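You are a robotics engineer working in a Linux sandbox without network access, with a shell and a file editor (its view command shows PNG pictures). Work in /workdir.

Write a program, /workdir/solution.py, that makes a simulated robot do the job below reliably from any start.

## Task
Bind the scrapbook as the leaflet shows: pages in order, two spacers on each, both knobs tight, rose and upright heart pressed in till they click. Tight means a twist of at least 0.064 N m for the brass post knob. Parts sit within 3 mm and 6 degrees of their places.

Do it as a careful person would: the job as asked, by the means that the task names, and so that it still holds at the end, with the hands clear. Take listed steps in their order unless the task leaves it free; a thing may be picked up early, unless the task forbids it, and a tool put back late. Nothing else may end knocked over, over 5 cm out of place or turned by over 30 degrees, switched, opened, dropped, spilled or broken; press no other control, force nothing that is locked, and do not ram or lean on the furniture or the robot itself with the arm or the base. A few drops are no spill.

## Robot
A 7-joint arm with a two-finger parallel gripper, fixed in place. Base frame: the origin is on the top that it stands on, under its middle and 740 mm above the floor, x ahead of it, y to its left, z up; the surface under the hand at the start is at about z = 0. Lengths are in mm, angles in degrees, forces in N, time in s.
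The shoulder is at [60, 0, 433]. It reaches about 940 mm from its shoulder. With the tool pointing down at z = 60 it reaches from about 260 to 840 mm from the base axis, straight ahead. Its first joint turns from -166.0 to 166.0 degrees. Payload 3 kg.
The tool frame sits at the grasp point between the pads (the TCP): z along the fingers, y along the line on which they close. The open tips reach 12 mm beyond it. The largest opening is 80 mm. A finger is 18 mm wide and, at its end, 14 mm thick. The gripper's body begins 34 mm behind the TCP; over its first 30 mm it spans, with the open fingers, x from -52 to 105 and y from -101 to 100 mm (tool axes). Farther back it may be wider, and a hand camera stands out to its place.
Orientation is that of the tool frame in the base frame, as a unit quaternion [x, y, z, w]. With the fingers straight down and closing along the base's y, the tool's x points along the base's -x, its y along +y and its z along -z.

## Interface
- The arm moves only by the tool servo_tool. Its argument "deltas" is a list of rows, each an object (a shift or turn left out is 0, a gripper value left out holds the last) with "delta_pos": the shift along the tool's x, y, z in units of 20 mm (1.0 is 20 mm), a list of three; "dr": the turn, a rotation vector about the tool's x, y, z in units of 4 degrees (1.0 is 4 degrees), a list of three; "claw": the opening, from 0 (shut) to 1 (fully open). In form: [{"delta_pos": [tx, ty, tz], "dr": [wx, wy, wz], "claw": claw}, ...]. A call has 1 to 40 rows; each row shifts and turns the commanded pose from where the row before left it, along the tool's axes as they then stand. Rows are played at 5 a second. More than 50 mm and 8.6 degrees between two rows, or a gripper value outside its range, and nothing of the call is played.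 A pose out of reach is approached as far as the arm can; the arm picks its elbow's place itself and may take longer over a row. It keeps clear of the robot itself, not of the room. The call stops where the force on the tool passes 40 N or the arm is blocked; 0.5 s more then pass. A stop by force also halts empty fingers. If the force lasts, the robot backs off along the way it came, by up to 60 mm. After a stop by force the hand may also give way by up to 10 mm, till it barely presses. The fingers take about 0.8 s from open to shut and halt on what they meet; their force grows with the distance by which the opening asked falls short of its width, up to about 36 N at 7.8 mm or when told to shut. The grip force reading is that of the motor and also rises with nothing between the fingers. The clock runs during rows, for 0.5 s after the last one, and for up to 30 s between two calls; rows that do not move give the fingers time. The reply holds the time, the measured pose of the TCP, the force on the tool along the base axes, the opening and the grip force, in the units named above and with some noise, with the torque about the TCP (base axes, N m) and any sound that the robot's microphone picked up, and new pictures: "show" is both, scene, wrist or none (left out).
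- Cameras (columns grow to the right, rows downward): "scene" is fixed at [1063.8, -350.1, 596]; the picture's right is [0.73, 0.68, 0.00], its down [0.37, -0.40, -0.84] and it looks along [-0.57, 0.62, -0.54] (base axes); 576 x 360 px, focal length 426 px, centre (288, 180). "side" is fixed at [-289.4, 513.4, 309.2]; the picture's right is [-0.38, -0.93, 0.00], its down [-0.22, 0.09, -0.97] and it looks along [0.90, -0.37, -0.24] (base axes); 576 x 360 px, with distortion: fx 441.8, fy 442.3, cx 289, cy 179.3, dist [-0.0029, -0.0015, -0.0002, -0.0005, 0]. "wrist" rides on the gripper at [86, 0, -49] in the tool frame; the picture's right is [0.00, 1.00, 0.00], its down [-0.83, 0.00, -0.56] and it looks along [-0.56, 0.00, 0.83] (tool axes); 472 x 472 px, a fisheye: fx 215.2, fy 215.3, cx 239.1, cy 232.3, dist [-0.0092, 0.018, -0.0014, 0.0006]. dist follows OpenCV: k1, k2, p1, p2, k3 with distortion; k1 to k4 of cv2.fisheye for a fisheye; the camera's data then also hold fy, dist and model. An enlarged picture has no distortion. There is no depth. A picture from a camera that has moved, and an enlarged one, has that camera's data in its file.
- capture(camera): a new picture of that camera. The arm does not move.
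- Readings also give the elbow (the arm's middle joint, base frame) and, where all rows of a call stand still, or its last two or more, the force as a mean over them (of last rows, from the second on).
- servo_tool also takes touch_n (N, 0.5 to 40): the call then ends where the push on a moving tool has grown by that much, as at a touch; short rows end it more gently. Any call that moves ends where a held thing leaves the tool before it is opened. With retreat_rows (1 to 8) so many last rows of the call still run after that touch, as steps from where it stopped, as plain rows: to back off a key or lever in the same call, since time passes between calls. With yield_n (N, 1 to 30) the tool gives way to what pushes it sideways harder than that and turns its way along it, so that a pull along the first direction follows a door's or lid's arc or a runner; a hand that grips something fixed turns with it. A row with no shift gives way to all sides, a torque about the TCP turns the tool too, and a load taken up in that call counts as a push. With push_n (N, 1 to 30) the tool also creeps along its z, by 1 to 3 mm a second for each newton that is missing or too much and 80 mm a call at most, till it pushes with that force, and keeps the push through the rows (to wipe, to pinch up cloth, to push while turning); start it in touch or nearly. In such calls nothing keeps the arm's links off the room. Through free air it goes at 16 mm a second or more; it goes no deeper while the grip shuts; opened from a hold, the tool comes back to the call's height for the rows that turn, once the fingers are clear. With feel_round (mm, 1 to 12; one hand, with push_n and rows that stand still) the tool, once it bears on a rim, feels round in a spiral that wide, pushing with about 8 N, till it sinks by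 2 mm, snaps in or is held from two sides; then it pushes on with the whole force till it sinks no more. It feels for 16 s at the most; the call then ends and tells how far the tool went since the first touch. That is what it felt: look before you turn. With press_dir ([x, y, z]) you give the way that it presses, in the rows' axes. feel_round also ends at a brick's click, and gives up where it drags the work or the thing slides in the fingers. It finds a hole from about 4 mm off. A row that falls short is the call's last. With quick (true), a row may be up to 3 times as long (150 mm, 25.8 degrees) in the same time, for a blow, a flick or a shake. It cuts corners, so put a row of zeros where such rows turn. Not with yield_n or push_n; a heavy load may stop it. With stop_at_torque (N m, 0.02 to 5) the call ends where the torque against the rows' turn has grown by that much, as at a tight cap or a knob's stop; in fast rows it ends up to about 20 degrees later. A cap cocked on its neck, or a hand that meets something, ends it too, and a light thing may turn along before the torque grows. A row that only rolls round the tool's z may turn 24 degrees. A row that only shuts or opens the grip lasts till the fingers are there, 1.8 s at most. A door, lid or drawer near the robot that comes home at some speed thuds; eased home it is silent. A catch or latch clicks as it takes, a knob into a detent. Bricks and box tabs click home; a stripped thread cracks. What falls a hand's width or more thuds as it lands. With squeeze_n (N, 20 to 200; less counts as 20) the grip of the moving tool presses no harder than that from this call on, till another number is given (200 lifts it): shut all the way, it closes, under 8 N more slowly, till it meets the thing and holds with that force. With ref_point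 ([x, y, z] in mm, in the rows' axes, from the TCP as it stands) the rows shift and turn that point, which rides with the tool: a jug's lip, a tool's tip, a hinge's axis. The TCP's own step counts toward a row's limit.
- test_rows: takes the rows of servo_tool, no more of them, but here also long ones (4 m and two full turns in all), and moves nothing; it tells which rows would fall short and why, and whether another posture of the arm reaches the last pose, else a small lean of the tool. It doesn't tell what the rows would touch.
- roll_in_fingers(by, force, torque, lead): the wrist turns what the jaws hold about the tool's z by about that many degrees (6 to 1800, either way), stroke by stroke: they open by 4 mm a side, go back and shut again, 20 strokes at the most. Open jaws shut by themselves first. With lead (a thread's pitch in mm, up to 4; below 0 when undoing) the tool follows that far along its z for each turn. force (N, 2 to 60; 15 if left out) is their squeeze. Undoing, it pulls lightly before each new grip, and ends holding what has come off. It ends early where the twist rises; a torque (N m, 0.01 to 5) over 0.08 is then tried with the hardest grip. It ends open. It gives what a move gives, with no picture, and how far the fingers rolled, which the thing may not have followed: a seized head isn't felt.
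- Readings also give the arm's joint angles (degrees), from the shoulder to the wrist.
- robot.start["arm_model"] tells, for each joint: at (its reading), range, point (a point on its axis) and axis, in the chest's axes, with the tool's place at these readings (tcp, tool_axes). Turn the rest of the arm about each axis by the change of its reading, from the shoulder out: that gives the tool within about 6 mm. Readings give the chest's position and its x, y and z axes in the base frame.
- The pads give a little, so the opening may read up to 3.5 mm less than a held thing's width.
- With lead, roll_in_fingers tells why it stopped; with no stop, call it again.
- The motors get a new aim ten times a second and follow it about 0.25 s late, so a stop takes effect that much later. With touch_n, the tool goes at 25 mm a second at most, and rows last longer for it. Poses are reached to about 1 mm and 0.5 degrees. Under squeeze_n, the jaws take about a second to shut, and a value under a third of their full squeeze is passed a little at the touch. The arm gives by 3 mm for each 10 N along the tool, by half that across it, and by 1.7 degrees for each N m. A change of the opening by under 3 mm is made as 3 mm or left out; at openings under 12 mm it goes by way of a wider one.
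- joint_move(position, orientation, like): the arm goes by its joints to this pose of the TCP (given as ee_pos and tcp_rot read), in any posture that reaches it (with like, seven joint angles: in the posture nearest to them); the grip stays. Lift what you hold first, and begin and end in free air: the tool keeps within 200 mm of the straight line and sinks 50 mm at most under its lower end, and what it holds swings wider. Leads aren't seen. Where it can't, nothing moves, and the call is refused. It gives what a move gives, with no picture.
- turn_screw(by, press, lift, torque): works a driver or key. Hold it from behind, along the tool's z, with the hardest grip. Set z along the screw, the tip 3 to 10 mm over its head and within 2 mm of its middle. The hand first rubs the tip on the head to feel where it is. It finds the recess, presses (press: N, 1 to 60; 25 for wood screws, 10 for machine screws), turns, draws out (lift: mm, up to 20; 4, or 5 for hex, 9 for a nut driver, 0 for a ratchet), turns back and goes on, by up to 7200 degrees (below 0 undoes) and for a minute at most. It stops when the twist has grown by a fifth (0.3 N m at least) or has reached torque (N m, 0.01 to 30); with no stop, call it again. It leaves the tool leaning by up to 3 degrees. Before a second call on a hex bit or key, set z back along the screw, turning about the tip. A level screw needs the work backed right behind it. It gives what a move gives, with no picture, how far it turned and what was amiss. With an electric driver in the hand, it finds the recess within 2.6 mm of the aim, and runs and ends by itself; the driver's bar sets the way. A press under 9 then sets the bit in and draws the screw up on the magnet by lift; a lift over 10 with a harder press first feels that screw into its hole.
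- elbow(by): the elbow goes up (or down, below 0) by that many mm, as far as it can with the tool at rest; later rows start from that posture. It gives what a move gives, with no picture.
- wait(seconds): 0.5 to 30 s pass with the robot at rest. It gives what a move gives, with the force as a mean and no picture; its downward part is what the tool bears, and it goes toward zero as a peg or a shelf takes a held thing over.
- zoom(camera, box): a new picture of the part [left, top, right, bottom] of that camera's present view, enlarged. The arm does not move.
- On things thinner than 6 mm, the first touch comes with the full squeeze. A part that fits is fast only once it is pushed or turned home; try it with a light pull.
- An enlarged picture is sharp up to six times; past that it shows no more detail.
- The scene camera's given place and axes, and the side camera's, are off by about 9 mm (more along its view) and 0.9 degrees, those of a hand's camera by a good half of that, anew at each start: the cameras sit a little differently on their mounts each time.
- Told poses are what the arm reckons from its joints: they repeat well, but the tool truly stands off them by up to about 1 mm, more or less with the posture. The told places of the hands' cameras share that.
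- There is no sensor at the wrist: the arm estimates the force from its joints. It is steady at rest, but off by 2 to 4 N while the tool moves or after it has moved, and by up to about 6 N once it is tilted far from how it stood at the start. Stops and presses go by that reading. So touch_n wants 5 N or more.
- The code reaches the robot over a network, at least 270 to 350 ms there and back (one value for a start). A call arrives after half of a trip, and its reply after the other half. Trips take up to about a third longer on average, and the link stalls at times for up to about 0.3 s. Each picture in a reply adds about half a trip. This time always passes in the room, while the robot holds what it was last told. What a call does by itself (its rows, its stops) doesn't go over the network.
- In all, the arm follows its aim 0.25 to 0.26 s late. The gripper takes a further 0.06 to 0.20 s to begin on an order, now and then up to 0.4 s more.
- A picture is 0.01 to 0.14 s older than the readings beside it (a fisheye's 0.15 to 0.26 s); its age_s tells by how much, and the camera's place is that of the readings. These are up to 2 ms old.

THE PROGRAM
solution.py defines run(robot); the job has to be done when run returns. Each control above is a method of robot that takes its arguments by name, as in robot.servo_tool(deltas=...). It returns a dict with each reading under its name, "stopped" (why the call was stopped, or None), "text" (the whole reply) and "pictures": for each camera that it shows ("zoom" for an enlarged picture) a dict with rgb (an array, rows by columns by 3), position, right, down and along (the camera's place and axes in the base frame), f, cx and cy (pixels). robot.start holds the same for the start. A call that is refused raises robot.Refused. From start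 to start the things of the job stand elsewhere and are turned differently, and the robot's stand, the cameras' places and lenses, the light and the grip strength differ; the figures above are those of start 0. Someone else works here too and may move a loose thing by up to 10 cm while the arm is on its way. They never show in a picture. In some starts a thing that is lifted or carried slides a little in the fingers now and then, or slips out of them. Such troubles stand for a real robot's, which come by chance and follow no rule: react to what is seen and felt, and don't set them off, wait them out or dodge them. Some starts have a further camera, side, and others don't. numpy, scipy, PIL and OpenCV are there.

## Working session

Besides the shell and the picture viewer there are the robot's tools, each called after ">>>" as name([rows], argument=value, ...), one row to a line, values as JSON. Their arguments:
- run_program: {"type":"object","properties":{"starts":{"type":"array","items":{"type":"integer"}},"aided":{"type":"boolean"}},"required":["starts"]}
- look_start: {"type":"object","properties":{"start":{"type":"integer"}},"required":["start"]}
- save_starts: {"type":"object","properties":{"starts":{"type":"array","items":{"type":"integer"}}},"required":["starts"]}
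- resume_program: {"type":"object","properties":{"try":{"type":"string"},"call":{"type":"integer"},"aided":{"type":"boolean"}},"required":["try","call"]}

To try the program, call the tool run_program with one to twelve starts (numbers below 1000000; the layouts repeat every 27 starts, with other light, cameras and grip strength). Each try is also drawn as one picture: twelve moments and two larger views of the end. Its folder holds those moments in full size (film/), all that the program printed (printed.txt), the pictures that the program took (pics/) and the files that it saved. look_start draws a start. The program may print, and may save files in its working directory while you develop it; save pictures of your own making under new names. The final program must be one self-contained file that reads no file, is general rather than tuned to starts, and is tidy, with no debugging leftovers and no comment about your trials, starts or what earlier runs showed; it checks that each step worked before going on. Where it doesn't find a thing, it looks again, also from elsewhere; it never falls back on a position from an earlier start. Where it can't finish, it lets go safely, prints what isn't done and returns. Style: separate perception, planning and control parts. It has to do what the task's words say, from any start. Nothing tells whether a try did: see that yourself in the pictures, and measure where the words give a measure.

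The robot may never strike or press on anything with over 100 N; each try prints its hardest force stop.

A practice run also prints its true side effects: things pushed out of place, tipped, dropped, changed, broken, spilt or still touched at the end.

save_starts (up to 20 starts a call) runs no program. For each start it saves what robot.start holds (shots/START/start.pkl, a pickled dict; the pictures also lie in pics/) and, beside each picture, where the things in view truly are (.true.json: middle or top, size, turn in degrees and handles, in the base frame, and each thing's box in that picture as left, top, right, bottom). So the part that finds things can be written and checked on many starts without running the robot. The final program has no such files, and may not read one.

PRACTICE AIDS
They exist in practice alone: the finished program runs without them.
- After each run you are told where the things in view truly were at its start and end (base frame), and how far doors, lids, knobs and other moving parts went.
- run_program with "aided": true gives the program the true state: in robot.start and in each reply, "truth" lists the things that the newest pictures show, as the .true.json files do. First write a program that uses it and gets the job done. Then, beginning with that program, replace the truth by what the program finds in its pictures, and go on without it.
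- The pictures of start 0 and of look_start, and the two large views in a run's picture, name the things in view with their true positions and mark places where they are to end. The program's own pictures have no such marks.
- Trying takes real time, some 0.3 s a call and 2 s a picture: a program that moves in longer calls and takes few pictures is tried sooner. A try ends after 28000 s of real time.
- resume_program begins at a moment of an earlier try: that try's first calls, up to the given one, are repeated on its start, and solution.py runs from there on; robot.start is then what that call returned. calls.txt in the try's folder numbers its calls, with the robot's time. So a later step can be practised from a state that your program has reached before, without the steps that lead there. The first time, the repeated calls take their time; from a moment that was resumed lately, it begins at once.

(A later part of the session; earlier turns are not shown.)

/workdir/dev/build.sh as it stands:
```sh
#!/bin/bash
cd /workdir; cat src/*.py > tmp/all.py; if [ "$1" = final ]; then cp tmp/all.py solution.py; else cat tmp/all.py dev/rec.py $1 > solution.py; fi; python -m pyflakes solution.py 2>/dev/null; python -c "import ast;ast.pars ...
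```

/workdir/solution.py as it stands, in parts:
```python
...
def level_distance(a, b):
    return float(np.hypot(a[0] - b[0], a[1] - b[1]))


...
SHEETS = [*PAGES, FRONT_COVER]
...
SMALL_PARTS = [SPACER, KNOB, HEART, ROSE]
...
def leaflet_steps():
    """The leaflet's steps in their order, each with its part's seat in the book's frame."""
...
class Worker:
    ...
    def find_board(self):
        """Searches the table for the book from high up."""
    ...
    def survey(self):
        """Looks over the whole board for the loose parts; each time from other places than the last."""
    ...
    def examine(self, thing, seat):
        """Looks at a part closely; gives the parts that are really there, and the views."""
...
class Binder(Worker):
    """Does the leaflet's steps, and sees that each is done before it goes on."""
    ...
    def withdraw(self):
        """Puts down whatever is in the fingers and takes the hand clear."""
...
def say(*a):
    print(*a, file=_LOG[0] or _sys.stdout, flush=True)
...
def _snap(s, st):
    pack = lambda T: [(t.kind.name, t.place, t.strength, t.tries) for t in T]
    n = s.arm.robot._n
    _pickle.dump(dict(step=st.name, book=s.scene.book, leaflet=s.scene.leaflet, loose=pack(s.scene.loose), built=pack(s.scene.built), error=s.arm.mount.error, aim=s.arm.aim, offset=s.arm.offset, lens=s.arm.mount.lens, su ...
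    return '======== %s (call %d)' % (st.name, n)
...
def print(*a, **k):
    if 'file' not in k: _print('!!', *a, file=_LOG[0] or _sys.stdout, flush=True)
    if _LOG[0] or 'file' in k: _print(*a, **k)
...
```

View /workdir/tmp/a.png

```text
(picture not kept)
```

```bash
cd /workdir; for f in runs/01*/log.txt runs/020*/log.txt; do l=$(grep -m1 "is_there True heart" $f | cut -c17-80); [ -n "$l" ] && echo "$(basename $(dirname $f)) $l"; done; cat > dev/x6.py <<'E'
def _run(robot):
    w = Binder(robot); w.step = leaflet_steps()[0]
    try:
        w.find_board(); w.survey(); _snap(w, w.step); S = w.scene
        for _ in range(18):
            todo = [t for t in S.loose if t.rough and t.tries == 0]
            if not todo: break
            t = min(todo, key=lambda t: level_distance(t.middle, w.arm.aim[:3, 3]))
            say('EXAMINE', t.kind.name, np.round(t.middle), round(t.strength, 2))
            try: w.examine(t, S.book)
            except Trouble as e: say('trouble', e)
        _snap(w, w.step)
        print('; '.join('%s %d' % (k.name, sum(t.kind is k and not t.rough for t in S.loose)) for k in SHEETS + SMALL_PARTS), '; rough', sum(t.rough for t in S.loose))
    except Trouble as t: print('Stopped', t)
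    w.withdraw()
E
dev/build.sh dev/x6.py && python -c "
import runpy; g=runpy.run_path('solution.py'); print('ok', 'run' in g)"
```

```text
013_start2 heart [439.7, -48.7, 17.3] t45.1 y26.9 [0.84, 0.66] 
013_start3 heart [757.4, 215.7, 16.8] t42.8 y170.9 [0.81, 0.66] 
013_start9 heart [667.0, 268.2, 16.8] t46.9 y20.5 [0.72, 0.53] 
014_start0 heart [620.0, 363.6, 18.0] t41.6 y-45.4 [0.68, 0.57] 
014_start12 heart [504.0, -40.9, 17.9] t41.5 y6.3 [0.76, 0.67] 
015_start0 heart [620.6, 364.4, 17.5] t41.5 y-44.9 [0.8, 0.81] 
017_start0 heart [620.7, 364.4, 17.5] t41.5 y-44.9 [0.78, 0.81] 
018_start2 heart [439.5, -47.7, 17.4] t41.6 y27.2 [0.82, 0.74] 
018_start3 heart [757.0, 214.7, 17.5] t41.5 y171.5 [0.85, 0.88] 
018_start9 heart [666.5, 269.2, 17.0] t41.6 y20.6 [0.8, 0.61] 
020_start10 heart [693.8, 409.6, 7.2] t179.9 y53.2 [0.76, 0.75] 
020_start11 heart [580.4, 331.0, 17.6] t41.5 y-144.3 [0.81, 0.74] 
2144 solution.py
ok True
```

>>> run_program(starts=[1,4,5,6,7,8,13,14,15,16,17,18])

```text
start 1: the program ran to its end; ended at 202 s after 107 calls; force stops 0; side effects: none; picture: runs/021_start1/film.png
truly, at the start (base frame, mm): pink album page middle [264.0, 261.0, 16.0], turned 0.0 degrees; pearl spacer middle [543.0, 10.0, 4.0], turned -55.0 degrees; pearl spacer middle [396.0, 79.0, 15.0], turned -155.0 degrees; green album page middle [811.0, 118.0, 16.0], turned -174.0 degrees; pearl spacer middle [378.0, 325.0, 15.0], turned -153.0 degrees; pearl spacer middle [373.0, 282.0, 15.0], turned 177.0 degrees; yellow album page middle [264.0, 133.0, 16.0], turned 0.0 degrees; pearl spacer middle [425.0, 247.0, 15.0], turned 57.0 degrees; pearl spacer middle [376.0, 251.0, 15.0], turned -26.0 degrees; blue album page middle [829.0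, 294.0, 16.0], turned -73.0 degrees; pearl spacer middle [299.0, 342.0, 7.0], turned 3.0 degrees; pearl spacer middle [354.0, 181.0, 15.0], turned -9.0 degrees; front cover middle [532.0, 266.0, 17.0], turned -177.0 degrees; brass post knob middle [632.0, 49.0, 12.0], turned 59.0 degrees; brass post knob middle [635.0, 145.0, 19.0], turned -86.0 degrees; red paper rose middle [649.0, 225.0, 28.0], turned 0.0 degrees
truly, at the end (base frame, mm): pink album page middle [264.0, 261.0, 16.0], turned 0.0 degrees; pearl spacer middle [543.0, 10.0, 4.0], turned -55.0 degrees; pearl spacer middle [396.0, 79.0, 15.0], turned -155.0 degrees; green album page middle [811.0, 118.0, 16.0], turned -174.0 degrees; pearl spacer middle [378.0, 325.0, 15.0], turned -153.0 degrees; pearl spacer middle [373.0, 282.0, 15.0], turned 177.0 degrees; yellow album page middle [264.0, 133.0, 16.0], turned 0.0 degrees; pearl spacer middle [425.0, 247.0, 15.0], turned 57.0 degrees; pearl spacer middle [376.0, 251.0, 15.0], turned -26.0 degrees; blue album page middle [829.0, 294.0, 16.0], turned -73.0 degrees; pearl spacer middle [299.0, 342.0, 7.0], turned 3.0 degrees; pearl spacer middle [354.0, 181.0, 15.0], turned -9.0 degrees; front cover middle [532.0, 266.0, 17.0], turned -177.0 degrees; brass post knob middle [632.0, 49.0, 12.0], turned 59.0 degrees; brass post knob middle [635.0, 145.0, 19.0], turned -86.0 degrees; red paper rose middle [649.0, 225.0, 28.0], turned 0.0 degrees
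pink page 1; green page 1; yellow page 1; blue page 1; front cover 1; spacer 8; knob 2; heart 1; rose 1 ; rough 1

start 4: the program ran to its end; ended at 187 s after 107 calls; force stops 0; side effects: none; picture: runs/021_start4/film.png
truly, at the start (base frame, mm): pink album page middle [314.0, 311.0, 16.0], turned 0.0 degrees; pearl spacer middle [419.0, 73.0, 4.0], turned 103.0 degrees; pearl spacer middle [545.0, 63.0, 4.0], turned -49.0 degrees; green album page middle [868.0, 141.0, 16.0], turned -2.0 degrees; pearl spacer middle [413.0, 232.0, 15.0], turned -67.0 degrees; pearl spacer middle [661.0, 224.0, 15.0], turned 129.0 degrees; yellow album page middle [314.0, 183.0, 16.0], turned 0.0 degrees; pearl spacer middle [449.0, 340.0, 15.0], turned 26.0 degrees; pearl spacer middle [447.0, 203.0, 15.0], turned 22.0 degrees; blue album page middle [831.0, 320.0, 16.0], turned -83.0 degrees; pearl spacer middle [281.0, 408.0, 4.0], turned 111.0 degrees; pearl spacer middle [329.0, 398.0, 4.0], turned -44.0 degrees; front cover middle [570.0, 321.0, 17.0], turned 0.0 degrees; brass post knob middle [698.0, 155.0, 19.0], turned 0.0 degrees; brass post knob middle [698.0, 210.0, 19.0], turned 0.0 degrees; red paper rose middle [699.0, 275.0, 28.0], turned 0.0 degrees
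truly, at the end (base frame, mm): pink album page middle [314.0, 311.0, 16.0], turned 0.0 degrees; pearl spacer middle [419.0, 73.0, 4.0], turned 103.0 degrees; pearl spacer middle [545.0, 63.0, 4.0], turned -49.0 degrees; green album page middle [868.0, 141.0, 16.0], turned -2.0 degrees; pearl spacer middle [413.0, 232.0, 15.0], turned -67.0 degrees; pearl spacer middle [661.0, 224.0, 15.0], turned 129.0 degrees; yellow album page middle [314.0, 183.0, 16.0], turned 0.0 degrees; pearl spacer middle [449.0, 340.0, 15.0], turned 26.0 degrees; pearl spacer middle [447.0, 203.0, 15.0], turned 22.0 degrees; blue album page middle [831.0, 320.0, 16.0], turned -83.0 degrees; pearl spacer middle [281.0, 408.0, 4.0], turned 111.0 degrees; pearl spacer middle [329.0, 398.0, 4.0], turned -44.0 degrees; front cover middle [548.0, 300.0, 17.0], turned 1.0 degrees; brass post knob middle [698.0, 155.0, 19.0], turned 0.0 degrees; brass post knob middle [698.0, 210.0, 19.0], turned 0.0 degrees; red paper rose middle [699.0, 275.0, 28.0], turned 0.0 degrees
pink page 1; green page 1; yellow page 1; blue page 1; front cover 1; spacer 7; knob 2; heart 1; rose 1 ; rough 1

start 5: the program ran to its end; ended at 179 s after 101 calls; force stops 0; side effects: none; picture: runs/021_start5/film.png
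truly, at the start (base frame, mm): pink album page middle [803.0, -388.0, 16.0], turned -162.0 degrees; pearl spacer middle [566.0, -111.0, 4.0], turned -50.0 degrees; pearl spacer middle [407.0, -136.0, 4.0], turned -32.0 degrees; green album page middle [215.0, -163.0, 16.0], turned -43.0 degrees; pearl spacer middle [594.0, -406.0, 15.0], turned -70.0 degrees; pearl spacer middle [666.0, -416.0, 15.0], turned 156.0 degrees; yellow album page middle [794.0, -233.0, 16.0], turned -75.0 degrees; pearl spacer middle [617.0, -238.0, 15.0], turned 175.0 degrees; pearl spacer middle [604.0, -277.0, 15.0], turned -24.0 degrees; blue album page middle [154.0, -437.0, 15.0], turned -48.0 degrees; pearl spacer middle [700.0, -300.0, 15.0], turned 98.0 degrees; pearl spacer middle [697.0, -361.0, 15.0], turned -19.0 degrees; front cover middle [480.0, -371.0, 17.0], turned -180.0 degrees; brass post knob middle [374.0, -198.0, 19.0], turned -149.0 degrees; brass post knob middle [367.0, -272.0, 19.0], turned 76.0 degrees; red paper rose middle [351.0, -325.0, 28.0], turned 180.0 degrees
truly, at the end (base frame, mm): pink album page middle [803.0, -388.0, 16.0], turned -162.0 degrees; pearl spacer middle [566.0, -111.0, 4.0], turned -50.0 degrees; pearl spacer middle [407.0, -136.0, 4.0], turned -32.0 degrees; green album page middle [215.0, -163.0, 16.0], turned -43.0 degrees; pearl spacer middle [594.0, -406.0, 15.0], turned -70.0 degrees; pearl spacer middle [666.0, -416.0, 15.0], turned 156.0 degrees; yellow album page middle [794.0, -233.0, 16.0], turned -75.0 degrees; pearl spacer middle [617.0, -238.0, 15.0], turned 175.0 degrees; pearl spacer middle [604.0, -277.0, 15.0], turned -24.0 degrees; blue album page middle [154.0, -437.0, 15.0], turned -48.0 degrees; pearl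 spacer middle [700.0, -300.0, 15.0], turned 98.0 degrees; pearl spacer middle [758.0, -328.0, 15.0], turned -3.0 degrees; front cover middle [480.0, -371.0, 17.0], turned 180.0 degrees; brass post knob middle [374.0, -198.0, 19.0], turned -149.0 degrees; brass post knob middle [367.0, -272.0, 19.0], turned 76.0 degrees; red paper rose middle [351.0, -325.0, 28.0], turned 180.0 degrees
pink page 1; green page 1; yellow page 1; blue page 1; front cover 1; spacer 7; knob 2; heart 1; rose 1 ; rough 1

start 6: the program ran to its end; ended at 184 s after 107 calls; force stops 0; side effects: none; picture: runs/021_start6/film.png
truly, at the start (base frame, mm): pink album page middle [-5.0, 339.0, 16.0], turned 55.0 degrees; pearl spacer middle [264.0, 281.0, 15.0], turned 99.0 degrees; pearl spacer middle [341.0, 312.0, 4.0], turned 126.0 degrees; green album page middle [531.0, 494.0, 12.0], turned 36.0 degrees; pearl spacer middle [132.0, 453.0, 15.0], turned -44.0 degrees; pearl spacer middle [76.0, 440.0, 15.0], turned 174.0 degrees; yellow album page middle [163.0, 281.0, 16.0], turned 45.0 degrees; pearl spacer middle [193.0, 415.0, 15.0], turned 80.0 degrees; pearl spacer middle [84.0, 306.0, 15.0], turned 139.0 degrees; blue album page middle [445.0, 698.0, 16.0], turned 18.0 degrees; pearl spacer middle [158.0, 373.0, 15.0], turned 81.0 degrees; pearl spacer middle [173.0, 484.0, 15.0], turned 45.0 degrees; front cover middle [247.0, 559.0, 17.0], turned 45.0 degrees; brass post knob middle [446.0, 542.0, 19.0], turned -22.0 degrees; brass post knob middle [403.0, 583.0, 19.0], turned -9.0 degrees; red paper rose middle [370.0, 618.0, 28.0], turned 45.0 degrees
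truly, at the end (base frame, mm): pink album page middle [-5.0, 339.0, 16.0], turned 55.0 degrees; pearl spacer middle [264.0, 281.0, 15.0], turned 99.0 degrees; pearl spacer middle [341.0, 312.0, 4.0], turned 126.0 degrees; green album page middle [531.0, 494.0, 12.0], turned 36.0 degrees; pearl spacer middle [132.0, 453.0, 15.0], turned -44.0 degrees; pearl spacer middle [76.0, 440.0, 15.0], turned 174.0 degrees; yellow album page middle [163.0, 281.0, 16.0], turned 45.0 degrees; pearl spacer middle [193.0, 415.0, 15.0], turned 80.0 degrees; pearl spacer middle [138.0, 361.0, 15.0], turned 143.0 degrees; blue album page middle [445.0, 698.0, 16.0], turned 18.0 degrees; pearl spacer middle [158.0, 373.0, 15.0], turned 81.0 degrees; pearl spacer middle [173.0, 484.0, 15.0], turned 45.0 degrees; front cover middle [247.0, 559.0, 17.0], turned 45.0 degrees; brass post knob middle [446.0, 542.0, 19.0], turned -22.0 degrees; brass post knob middle [403.0, 583.0, 19.0], turned -9.0 degrees; red paper rose middle [370.0, 618.0, 28.0], turned 45.0 degrees
pink page 1; green page 1; yellow page 1; blue page 1; front cover 1; spacer 7; knob 2; heart 1; rose 1 ; rough 1

start 7: the program ran to its end; ended at 158 s after 95 calls; force stops 0; side effects: none; picture: runs/021_start7/film.png
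truly, at the start (base frame, mm): pink album page middle [166.0, 356.0, 16.0], turned -172.0 degrees; pearl spacer middle [358.0, 213.0, 15.0], turned -121.0 degrees; pearl spacer middle [261.0, 149.0, 7.0], turned 168.0 degrees; green album page middle [792.0, 203.0, 16.0], turned -35.0 degrees; pearl spacer middle [382.0, 410.0, 15.0], turned 101.0 degrees; pearl spacer middle [377.0, 249.0, 15.0], turned 50.0 degrees; yellow album page middle [214.0, 233.0, 16.0], turned 0.0 degrees; pearl spacer middle [285.0, 332.0, 15.0], turned -143.0 degrees; pearl spacer middle [333.0, 416.0, 15.0], turned -70.0 degrees; blue album page middle [777.0, 359.0, 16.0], turned 24.0 degrees; pearl spacer middle [564.0, 276.0, 15.0], turned 42.0 degrees; pearl spacer middle [329.0, 286.0, 15.0], turned -18.0 degrees; front cover middle [470.0, 371.0, 17.0], turned 0.0 degrees; brass post knob middle [597.0, 140.0, 11.0], turned -1.0 degrees; brass post knob middle [598.0, 260.0, 19.0], turned 0.0 degrees; red paper rose middle [599.0, 325.0, 28.0], turned 0.0 degrees
truly, at the end (base frame, mm): pink album page middle [166.0, 356.0, 16.0], turned -172.0 degrees; pearl spacer middle [358.0, 213.0, 15.0], turned -121.0 degrees; pearl spacer middle [261.0, 149.0, 7.0], turned 168.0 degrees; green album page middle [792.0, 203.0, 16.0], turned -35.0 degrees; pearl spacer middle [382.0, 410.0, 15.0], turned 101.0 degrees; pearl spacer middle [377.0, 249.0, 15.0], turned 50.0 degrees; yellow album page middle [214.0, 233.0, 16.0], turned 0.0 degrees; pearl spacer middle [285.0, 332.0, 15.0], turned -143.0 degrees; pearl spacer middle [333.0, 416.0, 15.0], turned -70.0 degrees; blue album page middle [777.0, 359.0, 16.0], turned 24.0 degrees; pearl spacer middle [564.0, 276.0, 15.0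], turned 42.0 degrees; pearl spacer middle [329.0, 286.0, 15.0], turned -18.0 degrees; front cover middle [470.0, 371.0, 17.0], turned 0.0 degrees; brass post knob middle [597.0, 140.0, 11.0], turned -1.0 degrees; brass post knob middle [598.0, 260.0, 19.0], turned 0.0 degrees; red paper rose middle [599.0, 325.0, 28.0], turned 0.0 degrees
pink page 1; green page 1; yellow page 1; blue page 1; front cover 1; spacer 7; knob 2; heart 1; rose 1 ; rough 0

start 8: the program ran to its end; ended at 165 s after 95 calls; force stops 0; side effects: none; picture: runs/021_start8/film.png
truly, at the start (base frame, mm): pink album page middle [838.0, 255.0, 16.0], turned -72.0 degrees; pearl spacer middle [541.0, 436.0, 4.0], turned -141.0 degrees; pearl spacer middle [379.0, 192.0, 4.0], turned -70.0 degrees; green album page middle [258.0, -45.0, 16.0], turned 93.0 degrees; pearl spacer middle [630.0, 241.0, 15.0], turned 63.0 degrees; pearl spacer middle [605.0, 223.0, 15.0], turned -135.0 degrees; yellow album page middle [685.0, 356.0, 16.0], turned -135.0 degrees; pearl spacer middle [622.0, 178.0, 15.0], turned -49.0 degrees; pearl spacer middle [709.0, 197.0, 15.0], turned -167.0 degrees; blue album page middle [366.0, -183.0, 14.0], turned -49.0 degrees; pearl spacer middle [730.0, 124.0, 15.0], turned -123.0 degrees; pearl spacer middle [741.0, 213.0, 15.0], turned 15.0 degrees; front cover middle [602.0, 77.0, 17.0], turned -135.0 degrees; brass post knob middle [394.0, 104.0, 19.0], turned -135.0 degrees; brass post knob middle [441.0, 95.0, 19.0], turned -16.0 degrees; red paper rose middle [479.0, 18.0, 28.0], turned -135.0 degrees
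truly, at the end (base frame, mm): pink album page middle [838.0, 255.0, 16.0], turned -72.0 degrees; pearl spacer middle [541.0, 436.0, 4.0], turned -141.0 degrees; pearl spacer middle [379.0, 192.0, 4.0], turned -70.0 degrees; green album page middle [258.0, -45.0, 16.0], turned 93.0 degrees; pearl spacer middle [630.0, 241.0, 15.0], turned 63.0 degrees; pearl spacer middle [605.0, 223.0, 15.0], turned -135.0 degrees; yellow album page middle [685.0, 356.0, 16.0], turned -135.0 degrees; pearl spacer middle [622.0, 178.0, 15.0], turned -49.0 degrees; pearl spacer middle [709.0, 197.0, 15.0], turned -167.0 degrees; blue album page middle [366.0, -183.0, 14.0], turned -49.0 degrees; pearl spacer middle [730.0, 124.0, 15.0], turned -123.0 degrees; pearl spacer middle [741.0, 213.0, 15.0], turned 15.0 degrees; front cover middle [602.0, 77.0, 17.0], turned -135.0 degrees; brass post knob middle [394.0, 104.0, 19.0], turned -135.0 degrees; brass post knob middle [441.0, 95.0, 19.0], turned -16.0 degrees; red paper rose middle [479.0, 18.0, 28.0], turned -135.0 degrees
pink page 1; green page 1; yellow page 1; blue page 1; front cover 1; spacer 8; knob 2; heart 1; rose 1 ; rough 0

start 13: the program ran to its end; ended at 210 s after 119 calls; force stops 0; side effects: none; picture: runs/021_start13/film.png
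truly, at the start (base frame, mm): pink album page middle [155.0, 396.0, 16.0], turned 42.0 degrees; pearl spacer middle [421.0, 169.0, 15.0], turned 105.0 degrees; pearl spacer middle [519.0, 123.0, 4.0], turned 84.0 degrees; green album page middle [788.0, 152.0, 15.0], turned 157.0 degrees; pearl spacer middle [306.0, 315.0, 15.0], turned 13.0 degrees; pearl spacer middle [340.0, 422.0, 15.0], turned -108.0 degrees; yellow album page middle [214.0, 233.0, 16.0], turned 0.0 degrees; pearl spacer middle [372.0, 423.0, 15.0], turned 0.0 degrees; pearl spacer middle [442.0, 323.0, 15.0], turned -100.0 degrees; blue album page middle [747.0, 397.0, 16.0], turned 175.0 degrees; pearl spacer middle [363.0, 291.0, 15.0], turned -104.0 degrees; pearl spacer middle [324.0, 272.0, 15.0], turned 60.0 degrees; front cover middle [472.0, 395.0, 17.0], turned 0.0 degrees; brass post knob middle [726.0, 317.0, 19.0], turned 135.0 degrees; brass post knob middle [598.0, 260.0, 19.0], turned 0.0 degrees; red paper rose middle [599.0, 325.0, 28.0], turned 0.0 degrees
truly, at the end (base frame, mm): pink album page middle [155.0, 396.0, 16.0], turned 42.0 degrees; pearl spacer middle [421.0, 169.0, 15.0], turned 105.0 degrees; pearl spacer middle [519.0, 123.0, 4.0], turned 84.0 degrees; green album page middle [788.0, 152.0, 15.0], turned 157.0 degrees; pearl spacer middle [306.0, 315.0, 15.0], turned 13.0 degrees; pearl spacer middle [340.0, 422.0, 15.0], turned -108.0 degrees; yellow album page middle [214.0, 233.0, 16.0], turned 0.0 degrees; pearl spacer middle [372.0, 423.0, 15.0], turned 0.0 degrees; pearl spacer middle [442.0, 323.0, 15.0], turned -100.0 degrees; blue album page middle [747.0, 397.0, 16.0], turned 175.0 degrees; pearl spacer middle [363.0, 291.0, 15.0], turned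 -104.0 degrees; pearl spacer middle [324.0, 272.0, 15.0], turned 60.0 degrees; front cover middle [472.0, 395.0, 17.0], turned 0.0 degrees; brass post knob middle [726.0, 317.0, 19.0], turned 135.0 degrees; brass post knob middle [598.0, 260.0, 19.0], turned 0.0 degrees; red paper rose middle [599.0, 325.0, 28.0], turned 0.0 degrees
pink page 1; green page 1; yellow page 1; blue page 1; front cover 0; spacer 9; knob 2; heart 1; rose 1 ; rough 1

start 14: the program ran to its end; ended at 167 s after 95 calls; force stops 0; side effects: none; picture: runs/021_start14/film.png
truly, at the start (base frame, mm): pink album page middle [196.0, 332.0, 16.0], turned 14.0 degrees; pearl spacer middle [373.0, 24.0, 4.0], turned 13.0 degrees; pearl spacer middle [563.0, 7.0, 4.0], turned 0.0 degrees; green album page middle [861.0, 96.0, 16.0], turned 4.0 degrees; pearl spacer middle [413.0, 254.0, 15.0], turned -116.0 degrees; pearl spacer middle [433.0, 171.0, 15.0], turned -55.0 degrees; yellow album page middle [264.0, 133.0, 16.0], turned 0.0 degrees; pearl spacer middle [368.0, 220.0, 15.0], turned 0.0 degrees; pearl spacer middle [372.0, 182.0, 15.0], turned 33.0 degrees; blue album page middle [832.0, 292.0, 16.0], turned 12.0 degrees; pearl spacer middle [423.0, 289.0, 15.0], turned 18.0 degrees; pearl spacer middle [369.0, 310.0, 15.0], turned 132.0 degrees; front cover middle [520.0, 271.0, 17.0], turned 0.0 degrees; brass post knob middle [633.0, 121.0, 19.0], turned -75.0 degrees; brass post knob middle [648.0, 160.0, 19.0], turned 0.0 degrees; red paper rose middle [649.0, 225.0, 28.0], turned 0.0 degrees
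truly, at the end (base frame, mm): pink album page middle [196.0, 332.0, 16.0], turned 14.0 degrees; pearl spacer middle [373.0, 24.0, 4.0], turned 13.0 degrees; pearl spacer middle [563.0, 7.0, 4.0], turned 0.0 degrees; green album page middle [861.0, 96.0, 16.0], turned 4.0 degrees; pearl spacer middle [413.0, 254.0, 15.0], turned -116.0 degrees; pearl spacer middle [433.0, 171.0, 15.0], turned -55.0 degrees; yellow album page middle [264.0, 133.0, 16.0], turned 0.0 degrees; pearl spacer middle [368.0, 220.0, 15.0], turned 0.0 degrees; pearl spacer middle [372.0, 182.0, 15.0], turned 33.0 degrees; blue album page middle [832.0, 292.0, 16.0], turned 12.0 degrees; pearl spacer middle [423.0, 289.0, 15.0], turned 18.0 degrees; pearl spacer middle [369.0, 310.0, 15.0], turned 132.0 degrees; front cover middle [520.0, 271.0, 17.0], turned 0.0 degrees; brass post knob middle [633.0, 121.0, 19.0], turned -75.0 degrees; brass post knob middle [648.0, 160.0, 19.0], turned 0.0 degrees; red paper rose middle [649.0, 225.0, 28.0], turned 0.0 degrees
pink page 1; green page 1; yellow page 1; blue page 1; front cover 1; spacer 7; knob 2; heart 1; rose 1 ; rough 0

start 15: the program ran to its end; ended at 163 s after 89 calls; force stops 0; side effects: none; picture: runs/021_start15/film.png
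truly, at the start (base frame, mm): pink album page middle [776.0, 265.0, 16.0], turned -135.0 degrees; pearl spacer middle [533.0, 368.0, 4.0], turned 69.0 degrees; pearl spacer middle [411.0, 227.0, 4.0], turned 112.0 degrees; green album page middle [285.0, -56.0, 16.0], turned -146.0 degrees; pearl spacer middle [650.0, 264.0, 15.0], turned 179.0 degrees; pearl spacer middle [605.0, 223.0, 15.0], turned -135.0 degrees; yellow album page middle [685.0, 356.0, 16.0], turned -135.0 degrees; pearl spacer middle [762.0, 157.0, 15.0], turned -35.0 degrees; pearl spacer middle [436.0, 110.0, 15.0], turned 23.0 degrees; blue album page middle [372.0, -181.0, 16.0], turned 47.0 degrees; pearl spacer middle [626.0, 289.0, 15.0], turned 44.0 degrees; pearl spacer middle [676.0, 153.0, 15.0], turned -135.0 degrees; front cover middle [604.0, 39.0, 17.0], turned -133.0 degrees; brass post knob middle [394.0, 104.0, 19.0], turned -135.0 degrees; brass post knob middle [433.0, 65.0, 19.0], turned -135.0 degrees; red paper rose middle [486.0, 47.0, 23.0], turned 134.0 degrees
truly, at the end (base frame, mm): pink album page middle [776.0, 265.0, 16.0], turned -135.0 degrees; pearl spacer middle [533.0, 368.0, 4.0], turned 69.0 degrees; pearl spacer middle [411.0, 227.0, 4.0], turned 112.0 degrees; green album page middle [285.0, -56.0, 16.0], turned -146.0 degrees; pearl spacer middle [650.0, 264.0, 15.0], turned 179.0 degrees; pearl spacer middle [605.0, 223.0, 15.0], turned -135.0 degrees; yellow album page middle [685.0, 356.0, 16.0], turned -135.0 degrees; pearl spacer middle [762.0, 157.0, 15.0], turned -35.0 degrees; pearl spacer middle [436.0, 110.0, 15.0], turned 23.0 degrees; blue album page middle [372.0, -181.0, 16.0], turned 47.0 degrees; pearl spacer middle [626.0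, 289.0, 15.0], turned 44.0 degrees; pearl spacer middle [676.0, 153.0, 15.0], turned -135.0 degrees; front cover middle [604.0, 39.0, 17.0], turned -133.0 degrees; brass post knob middle [394.0, 104.0, 19.0], turned -135.0 degrees; brass post knob middle [433.0, 65.0, 19.0], turned -135.0 degrees; red paper rose middle [486.0, 47.0, 23.0], turned 134.0 degrees
pink page 1; green page 1; yellow page 1; blue page 1; front cover 1; spacer 8; knob 2; heart 1; rose 1 ; rough 0

start 16: the program ran to its end; ended at 174 s after 95 calls; force stops 0; side effects: none; picture: runs/021_start16/film.png
truly, at the start (base frame, mm): pink album page middle [823.0, 281.0, 16.0], turned -147.0 degrees; pearl spacer middle [427.0, 195.0, 15.0], turned -155.0 degrees; pearl spacer middle [496.0, 283.0, 7.0], turned -135.0 degrees; green album page middle [280.0, 54.0, 16.0], turned 3.0 degrees; pearl spacer middle [638.0, 256.0, 15.0], turned -135.0 degrees; pearl spacer middle [744.0, 219.0, 15.0], turned -163.0 degrees; yellow album page middle [685.0, 356.0, 16.0], turned -135.0 degrees; pearl spacer middle [720.0, 161.0, 15.0], turned -16.0 degrees; pearl spacer middle [575.0, -21.0, 15.0], turned 57.0 degrees; blue album page middle [377.0, -191.0, 15.0], turned 156.0 degrees; pearl spacer middle [766.0, 130.0, 4.0], turned 59.0 degrees; pearl spacer middle [692.0, 202.0, 15.0], turned -105.0 degrees; front cover middle [602.0, 77.0, 17.0], turned -135.0 degrees; brass post knob middle [366.0, 136.0, 19.0], turned -34.0 degrees; brass post knob middle [443.0, -3.0, 19.0], turned 29.0 degrees; red paper rose middle [420.0, -87.0, 23.0], turned 36.0 degrees
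truly, at the end (base frame, mm): pink album page middle [823.0, 281.0, 16.0], turned -147.0 degrees; pearl spacer middle [427.0, 195.0, 15.0], turned -155.0 degrees; pearl spacer middle [496.0, 283.0, 7.0], turned -135.0 degrees; green album page middle [280.0, 54.0, 16.0], turned 3.0 degrees; pearl spacer middle [638.0, 256.0, 15.0], turned -135.0 degrees; pearl spacer middle [744.0, 219.0, 15.0], turned -163.0 degrees; yellow album page middle [685.0, 356.0, 16.0], turned -135.0 degrees; pearl spacer middle [720.0, 161.0, 15.0], turned -16.0 degrees; pearl spacer middle [575.0, -21.0, 15.0], turned 57.0 degrees; blue album page middle [377.0, -191.0, 15.0], turned 156.0 degrees; pearl spacer middle [766.0, 130.0, 4.0], turned 59.0 degrees; pearl spacer middle [692.0, 202.0, 15.0], turned -105.0 degrees; front cover middle [602.0, 77.0, 17.0], turned -135.0 degrees; brass post knob middle [366.0, 136.0, 19.0], turned -34.0 degrees; brass post knob middle [443.0, -3.0, 19.0], turned 29.0 degrees; red paper rose middle [420.0, -87.0, 23.0], turned 36.0 degrees
pink page 1; green page 1; yellow page 1; blue page 1; front cover 1; spacer 7; knob 2; heart 1; rose 1 ; rough 0

start 17: the program ran to its end; ended at 178 s after 107 calls; force stops 0; side effects: none; picture: runs/021_start17/film.png
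truly, at the start (base frame, mm): pink album page middle [214.0, 311.0, 16.0], turned 0.0 degrees; pearl spacer middle [490.0, 82.0, 4.0], turned 48.0 degrees; pearl spacer middle [442.0, 60.0, 4.0], turned 96.0 degrees; green album page middle [782.0, 132.0, 16.0], turned 5.0 degrees; pearl spacer middle [379.0, 210.0, 15.0], turned 106.0 degrees; pearl spacer middle [392.0, 391.0, 7.0], turned 159.0 degrees; yellow album page middle [214.0, 183.0, 16.0], turned 0.0 degrees; pearl spacer middle [318.0, 270.0, 15.0], turned 0.0 degrees; pearl spacer middle [363.0, 315.0, 15.0], turned 39.0 degrees; blue album page middle [814.0, 343.0, 16.0], turned 112.0 degrees; pearl spacer middle [151.0, 390.0, 4.0], turned -178.0 degrees; pearl spacer middle [341.0, 378.0, 15.0], turned -47.0 degrees; front cover middle [470.0, 321.0, 17.0], turned 0.0 degrees; brass post knob middle [582.0, 125.0, 19.0], turned 40.0 degrees; brass post knob middle [598.0, 210.0, 19.0], turned 0.0 degrees; red paper rose middle [608.0, 264.0, 24.0], turned 176.0 degrees
truly, at the end (base frame, mm): pink album page middle [214.0, 311.0, 16.0], turned 0.0 degrees; pearl spacer middle [490.0, 82.0, 4.0], turned 48.0 degrees; pearl spacer middle [442.0, 60.0, 4.0], turned 96.0 degrees; green album page middle [782.0, 132.0, 16.0], turned 5.0 degrees; pearl spacer middle [379.0, 210.0, 15.0], turned 106.0 degrees; pearl spacer middle [392.0, 391.0, 7.0], turned 159.0 degrees; yellow album page middle [214.0, 183.0, 16.0], turned 0.0 degrees; pearl spacer middle [318.0, 270.0, 15.0], turned 0.0 degrees; pearl spacer middle [363.0, 315.0, 15.0], turned 39.0 degrees; blue album page middle [814.0, 343.0, 16.0], turned 112.0 degrees; pearl spacer middle [151.0, 390.0, 4.0], turned -178.0 degrees;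 pearl spacer middle [341.0, 378.0, 15.0], turned -47.0 degrees; front cover middle [470.0, 321.0, 17.0], turned 0.0 degrees; brass post knob middle [582.0, 125.0, 19.0], turned 40.0 degrees; brass post knob middle [598.0, 210.0, 19.0], turned 0.0 degrees; red paper rose middle [608.0, 264.0, 24.0], turned 176.0 degrees
pink page 1; green page 1; yellow page 1; blue page 1; front cover 1; spacer 8; knob 2; heart 1; rose 1 ; rough 0

start 18: the program ran to its end; ended at 173 s after 95 calls; force stops 0; side effects: none; picture: runs/021_start18/film.png
truly, at the start (base frame, mm): pink album page middle [366.0, -200.0, 16.0], turned -112.0 degrees; pearl spacer middle [107.0, -281.0, 4.0], turned 125.0 degrees; pearl spacer middle [115.0, -570.0, 4.0], turned 171.0 degrees; green album page middle [207.0, -793.0, 16.0], turned -175.0 degrees; pearl spacer middle [438.0, -322.0, 7.0], turned -102.0 degrees; pearl spacer middle [311.0, -340.0, 15.0], turned -132.0 degrees; yellow album page middle [233.0, -214.0, 16.0], turned -90.0 degrees; pearl spacer middle [260.0, -320.0, 15.0], turned 25.0 degrees; pearl spacer middle [364.0, -329.0, 15.0], turned 4.0 degrees; blue album page middle [362.0, -772.0, 16.0], turned -90.0 degrees; pearl spacer middle [427.0, -384.0, 15.0], turned 59.0 degrees; pearl spacer middle [370.0, -364.0, 15.0], turned -90.0 degrees; front cover middle [371.0, -470.0, 17.0], turned -90.0 degrees; brass post knob middle [180.0, -597.0, 19.0], turned 19.0 degrees; brass post knob middle [260.0, -598.0, 19.0], turned -90.0 degrees; red paper rose middle [326.0, -598.0, 28.0], turned -90.0 degrees
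truly, at the end (base frame, mm): pink album page middle [366.0, -200.0, 16.0], turned -112.0 degrees; pearl spacer middle [107.0, -281.0, 4.0], turned 125.0 degrees; pearl spacer middle [115.0, -570.0, 4.0], turned 171.0 degrees; green album page middle [207.0, -793.0, 16.0], turned -175.0 degrees; pearl spacer middle [438.0, -322.0, 7.0], turned -102.0 degrees; pearl spacer middle [311.0, -340.0, 15.0], turned -132.0 degrees; yellow album page middle [233.0, -214.0, 16.0], turned -90.0 degrees; pearl spacer middle [260.0, -320.0, 15.0], turned 25.0 degrees; pearl spacer middle [364.0, -329.0, 15.0], turned 4.0 degrees; blue album page middle [362.0, -772.0, 16.0], turned -90.0 degrees; pearl spacer middle [427.0, -384.0, 15.0], turned 59.0 degrees; pearl spacer middle [370.0, -364.0, 15.0], turned -90.0 degrees; front cover middle [371.0, -470.0, 17.0], turned -90.0 degrees; brass post knob middle [180.0, -597.0, 19.0], turned 19.0 degrees; brass post knob middle [260.0, -598.0, 19.0], turned -90.0 degrees; red paper rose middle [326.0, -598.0, 28.0], turned -90.0 degrees
pink page 1; green page 1; yellow page 1; blue page 1; front cover 1; spacer 8; knob 2; heart 1; rose 1 ; rough 0
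```

>>> run_program(starts=[19,10,11,12])

```text
start 19: the program ran to its end; ended at 177 s after 107 calls; force stops 0; side effects: none; picture: runs/022_start19/film.png
truly, at the start (base frame, mm): pink album page middle [244.0, 338.0, 16.0], turned 179.0 degrees; pearl spacer middle [623.0, 122.0, 4.0], turned 61.0 degrees; pearl spacer middle [476.0, 130.0, 4.0], turned 29.0 degrees; green album page middle [796.0, 149.0, 15.0], turned 44.0 degrees; pearl spacer middle [452.0, 324.0, 15.0], turned 163.0 degrees; pearl spacer middle [354.0, 259.0, 15.0], turned -130.0 degrees; yellow album page middle [264.0, 233.0, 16.0], turned 0.0 degrees; pearl spacer middle [360.0, 303.0, 15.0], turned -10.0 degrees; pearl spacer middle [454.0, 363.0, 15.0], turned 7.0 degrees; blue album page middle [806.0, 359.0, 16.0], turned 89.0 degrees; pearl spacer middle [223.0, 421.0, 15.0], turned 28.0 degrees; pearl spacer middle [451.0, 426.0, 15.0], turned -46.0 degrees; front cover middle [549.0, 359.0, 17.0], turned -177.0 degrees; brass post knob middle [642.0, 184.0, 19.0], turned -157.0 degrees; brass post knob middle [623.0, 238.0, 19.0], turned 85.0 degrees; red paper rose middle [649.0, 325.0, 28.0], turned 0.0 degrees
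truly, at the end (base frame, mm): pink album page middle [244.0, 338.0, 16.0], turned 179.0 degrees; pearl spacer middle [623.0, 122.0, 4.0], turned 61.0 degrees; pearl spacer middle [402.0, 110.0, 4.0], turned 21.0 degrees; green album page middle [796.0, 149.0, 15.0], turned 44.0 degrees; pearl spacer middle [452.0, 324.0, 15.0], turned 163.0 degrees; pearl spacer middle [354.0, 259.0, 15.0], turned -130.0 degrees; yellow album page middle [264.0, 233.0, 16.0], turned 0.0 degrees; pearl spacer middle [360.0, 303.0, 15.0], turned -10.0 degrees; pearl spacer middle [454.0, 363.0, 15.0], turned 7.0 degrees; blue album page middle [806.0, 359.0, 16.0], turned 89.0 degrees; pearl spacer middle [223.0, 421.0, 15.0], turned 28.0 degrees; pearl spacer middle [451.0, 426.0, 15.0], turned -46.0 degrees; front cover middle [549.0, 359.0, 17.0], turned -177.0 degrees; brass post knob middle [642.0, 184.0, 19.0], turned -157.0 degrees; brass post knob middle [623.0, 238.0, 19.0], turned 85.0 degrees; red paper rose middle [649.0, 325.0, 28.0], turned 0.0 degrees
pink page 1; green page 1; yellow page 1; blue page 1; front cover 1; spacer 7; knob 2; heart 0; rose 1 ; rough 1

start 10: the program ran to its end; ended at 160 s after 95 calls; force stops 0; side effects: none; picture: runs/022_start10/film.png
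truly, at the start (base frame, mm): pink album page middle [255.0, 372.0, 16.0], turned 174.0 degrees; pearl spacer middle [454.0, 41.0, 4.0], turned -144.0 degrees; pearl spacer middle [626.0, 59.0, 4.0], turned 31.0 degrees; green album page middle [877.0, 120.0, 16.0], turned -87.0 degrees; pearl spacer middle [418.0, 220.0, 15.0], turned 0.0 degrees; pearl spacer middle [350.0, 355.0, 15.0], turned 99.0 degrees; yellow album page middle [314.0, 183.0, 16.0], turned 0.0 degrees; pearl spacer middle [466.0, 314.0, 15.0], turned 82.0 degrees; pearl spacer middle [378.0, 317.0, 15.0], turned -102.0 degrees; blue album page middle [823.0, 323.0, 16.0], turned -138.0 degrees; pearl spacer middle [297.0, 282.0, 15.0], turned -10.0 degrees; pearl spacer middle [665.0, 390.0, 7.0], turned -174.0 degrees; front cover middle [570.0, 321.0, 17.0], turned 0.0 degrees; brass post knob middle [698.0, 155.0, 19.0], turned 0.0 degrees; brass post knob middle [698.0, 210.0, 19.0], turned 0.0 degrees; red paper rose middle [699.0, 275.0, 28.0], turned 0.0 degrees
truly, at the end (base frame, mm): pink album page middle [255.0, 372.0, 16.0], turned 174.0 degrees; pearl spacer middle [454.0, 41.0, 4.0], turned -144.0 degrees; pearl spacer middle [626.0, 59.0, 4.0], turned 31.0 degrees; green album page middle [877.0, 120.0, 16.0], turned -87.0 degrees; pearl spacer middle [418.0, 220.0, 15.0], turned 0.0 degrees; pearl spacer middle [350.0, 355.0, 15.0], turned 99.0 degrees; yellow album page middle [314.0, 183.0, 16.0], turned 0.0 degrees; pearl spacer middle [466.0, 314.0, 15.0], turned 82.0 degrees; pearl spacer middle [378.0, 317.0, 15.0], turned -102.0 degrees; blue album page middle [823.0, 323.0, 16.0], turned -138.0 degrees; pearl spacer middle [297.0, 282.0, 15.0], turned -10.0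 degrees; pearl spacer middle [665.0, 390.0, 7.0], turned -174.0 degrees; front cover middle [570.0, 321.0, 17.0], turned 0.0 degrees; brass post knob middle [698.0, 155.0, 19.0], turned 0.0 degrees; brass post knob middle [698.0, 210.0, 19.0], turned 0.0 degrees; red paper rose middle [699.0, 275.0, 28.0], turned 0.0 degrees
pink page 1; green page 1; yellow page 1; blue page 1; front cover 1; spacer 7; knob 2; heart 1; rose 1 ; rough 0

start 11: the program ran to its end; ended at 173 s after 107 calls; force stops 0; side effects: none; picture: runs/022_start11/film.png
truly, at the start (base frame, mm): pink album page middle [149.0, 325.0, 16.0], turned 165.0 degrees; pearl spacer middle [456.0, 55.0, 4.0], turned -65.0 degrees; pearl spacer middle [375.0, 74.0, 4.0], turned 67.0 degrees; green album page middle [774.0, 115.0, 16.0], turned 117.0 degrees; pearl spacer middle [297.0, 356.0, 15.0], turned -22.0 degrees; pearl spacer middle [372.0, 281.0, 15.0], turned -145.0 degrees; yellow album page middle [214.0, 183.0, 16.0], turned 0.0 degrees; pearl spacer middle [343.0, 371.0, 15.0], turned -180.0 degrees; pearl spacer middle [251.0, 366.0, 15.0], turned -112.0 degrees; blue album page middle [812.0, 360.0, 16.0], turned 65.0 degrees; pearl spacer middle [367.0, 326.0, 15.0], turned -138.0 degrees; pearl spacer middle [562.0, 390.0, 7.0], turned 170.0 degrees; front cover middle [470.0, 321.0, 17.0], turned 0.0 degrees; brass post knob middle [576.0, 165.0, 19.0], turned -175.0 degrees; brass post knob middle [696.0, 300.0, 19.0], turned -172.0 degrees; red paper rose middle [599.0, 275.0, 28.0], turned 0.0 degrees
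truly, at the end (base frame, mm): pink album page middle [149.0, 325.0, 16.0], turned 165.0 degrees; pearl spacer middle [456.0, 55.0, 4.0], turned -65.0 degrees; pearl spacer middle [375.0, 74.0, 4.0], turned 67.0 degrees; green album page middle [774.0, 115.0, 16.0], turned 117.0 degrees; pearl spacer middle [297.0, 356.0, 15.0], turned -22.0 degrees; pearl spacer middle [372.0, 281.0, 15.0], turned -145.0 degrees; yellow album page middle [214.0, 183.0, 16.0], turned 0.0 degrees; pearl spacer middle [343.0, 371.0, 15.0], turned -180.0 degrees; pearl spacer middle [251.0, 366.0, 15.0], turned -112.0 degrees; blue album page middle [812.0, 360.0, 16.0], turned 65.0 degrees; pearl spacer middle [367.0, 326.0, 15.0], turned -138.0 degrees; pearl spacer middle [562.0, 390.0, 7.0], turned 170.0 degrees; front cover middle [470.0, 321.0, 17.0], turned 0.0 degrees; brass post knob middle [576.0, 165.0, 19.0], turned -175.0 degrees; brass post knob middle [696.0, 300.0, 19.0], turned -172.0 degrees; red paper rose middle [599.0, 275.0, 28.0], turned 0.0 degrees
pink page 1; green page 1; yellow page 1; blue page 1; front cover 1; spacer 8; knob 2; heart 1; rose 1 ; rough 0

start 12: the program ran to its end; ended at 203 s after 125 calls; force stops 0; side effects: none; picture: runs/022_start12/film.png
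truly, at the start (base frame, mm): pink album page middle [803.0, 268.0, 16.0], turned 126.0 degrees; pearl spacer middle [421.0, 186.0, 15.0], turned -150.0 degrees; pearl spacer middle [412.0, 233.0, 4.0], turned 160.0 degrees; green album page middle [273.0, 71.0, 14.0], turned -117.0 degrees; pearl spacer middle [639.0, 161.0, 15.0], turned 41.0 degrees; pearl spacer middle [605.0, 223.0, 15.0], turned -135.0 degrees; yellow album page middle [685.0, 356.0, 16.0], turned -135.0 degrees; pearl spacer middle [505.0, 49.0, 15.0], turned 99.0 degrees; blue album page middle [432.0, -186.0, 15.0], turned -14.0 degrees; pearl spacer middle [730.0, 183.0, 15.0], turned 169.0 degrees; pearl spacer middle [699.0, 119.0, 15.0], turned 159.0 degrees; front cover middle [602.0, 77.0, 17.0], turned -135.0 degrees; brass post knob middle [448.0, 64.0, 19.0], turned 129.0 degrees; brass post knob middle [367.0, -88.0, 19.0], turned -116.0 degrees; red paper rose middle [479.0, 18.0, 28.0], turned -135.0 degrees; heart charm middle [503.0, -41.0, 18.0], turned 6.0 degrees
truly, at the end (base frame, mm): pink album page middle [803.0, 268.0, 16.0], turned 126.0 degrees; pearl spacer middle [421.0, 186.0, 15.0], turned -150.0 degrees; pearl spacer middle [412.0, 233.0, 4.0], turned 160.0 degrees; green album page middle [273.0, 71.0, 14.0], turned -117.0 degrees; pearl spacer middle [639.0, 161.0, 15.0], turned 41.0 degrees; pearl spacer middle [605.0, 223.0, 15.0], turned -135.0 degrees; yellow album page middle [685.0, 356.0, 16.0], turned -135.0 degrees; pearl spacer middle [505.0, 49.0, 15.0], turned 99.0 degrees; blue album page middle [432.0, -186.0, 15.0], turned -14.0 degrees; pearl spacer middle [730.0, 183.0, 15.0], turned 169.0 degrees; pearl spacer middle [699.0, 119.0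, 15.0], turned 159.0 degrees; front cover middle [602.0, 77.0, 17.0], turned -135.0 degrees; brass post knob middle [448.0, 64.0, 19.0], turned 129.0 degrees; brass post knob middle [367.0, -88.0, 19.0], turned -116.0 degrees; red paper rose middle [479.0, 18.0, 28.0], turned -135.0 degrees; heart charm middle [503.0, -41.0, 18.0], turned 6.0 degrees
pink page 1; green page 1; yellow page 1; blue page 1; front cover 1; spacer 8; knob 2; heart 1; rose 1 ; rough 0
```

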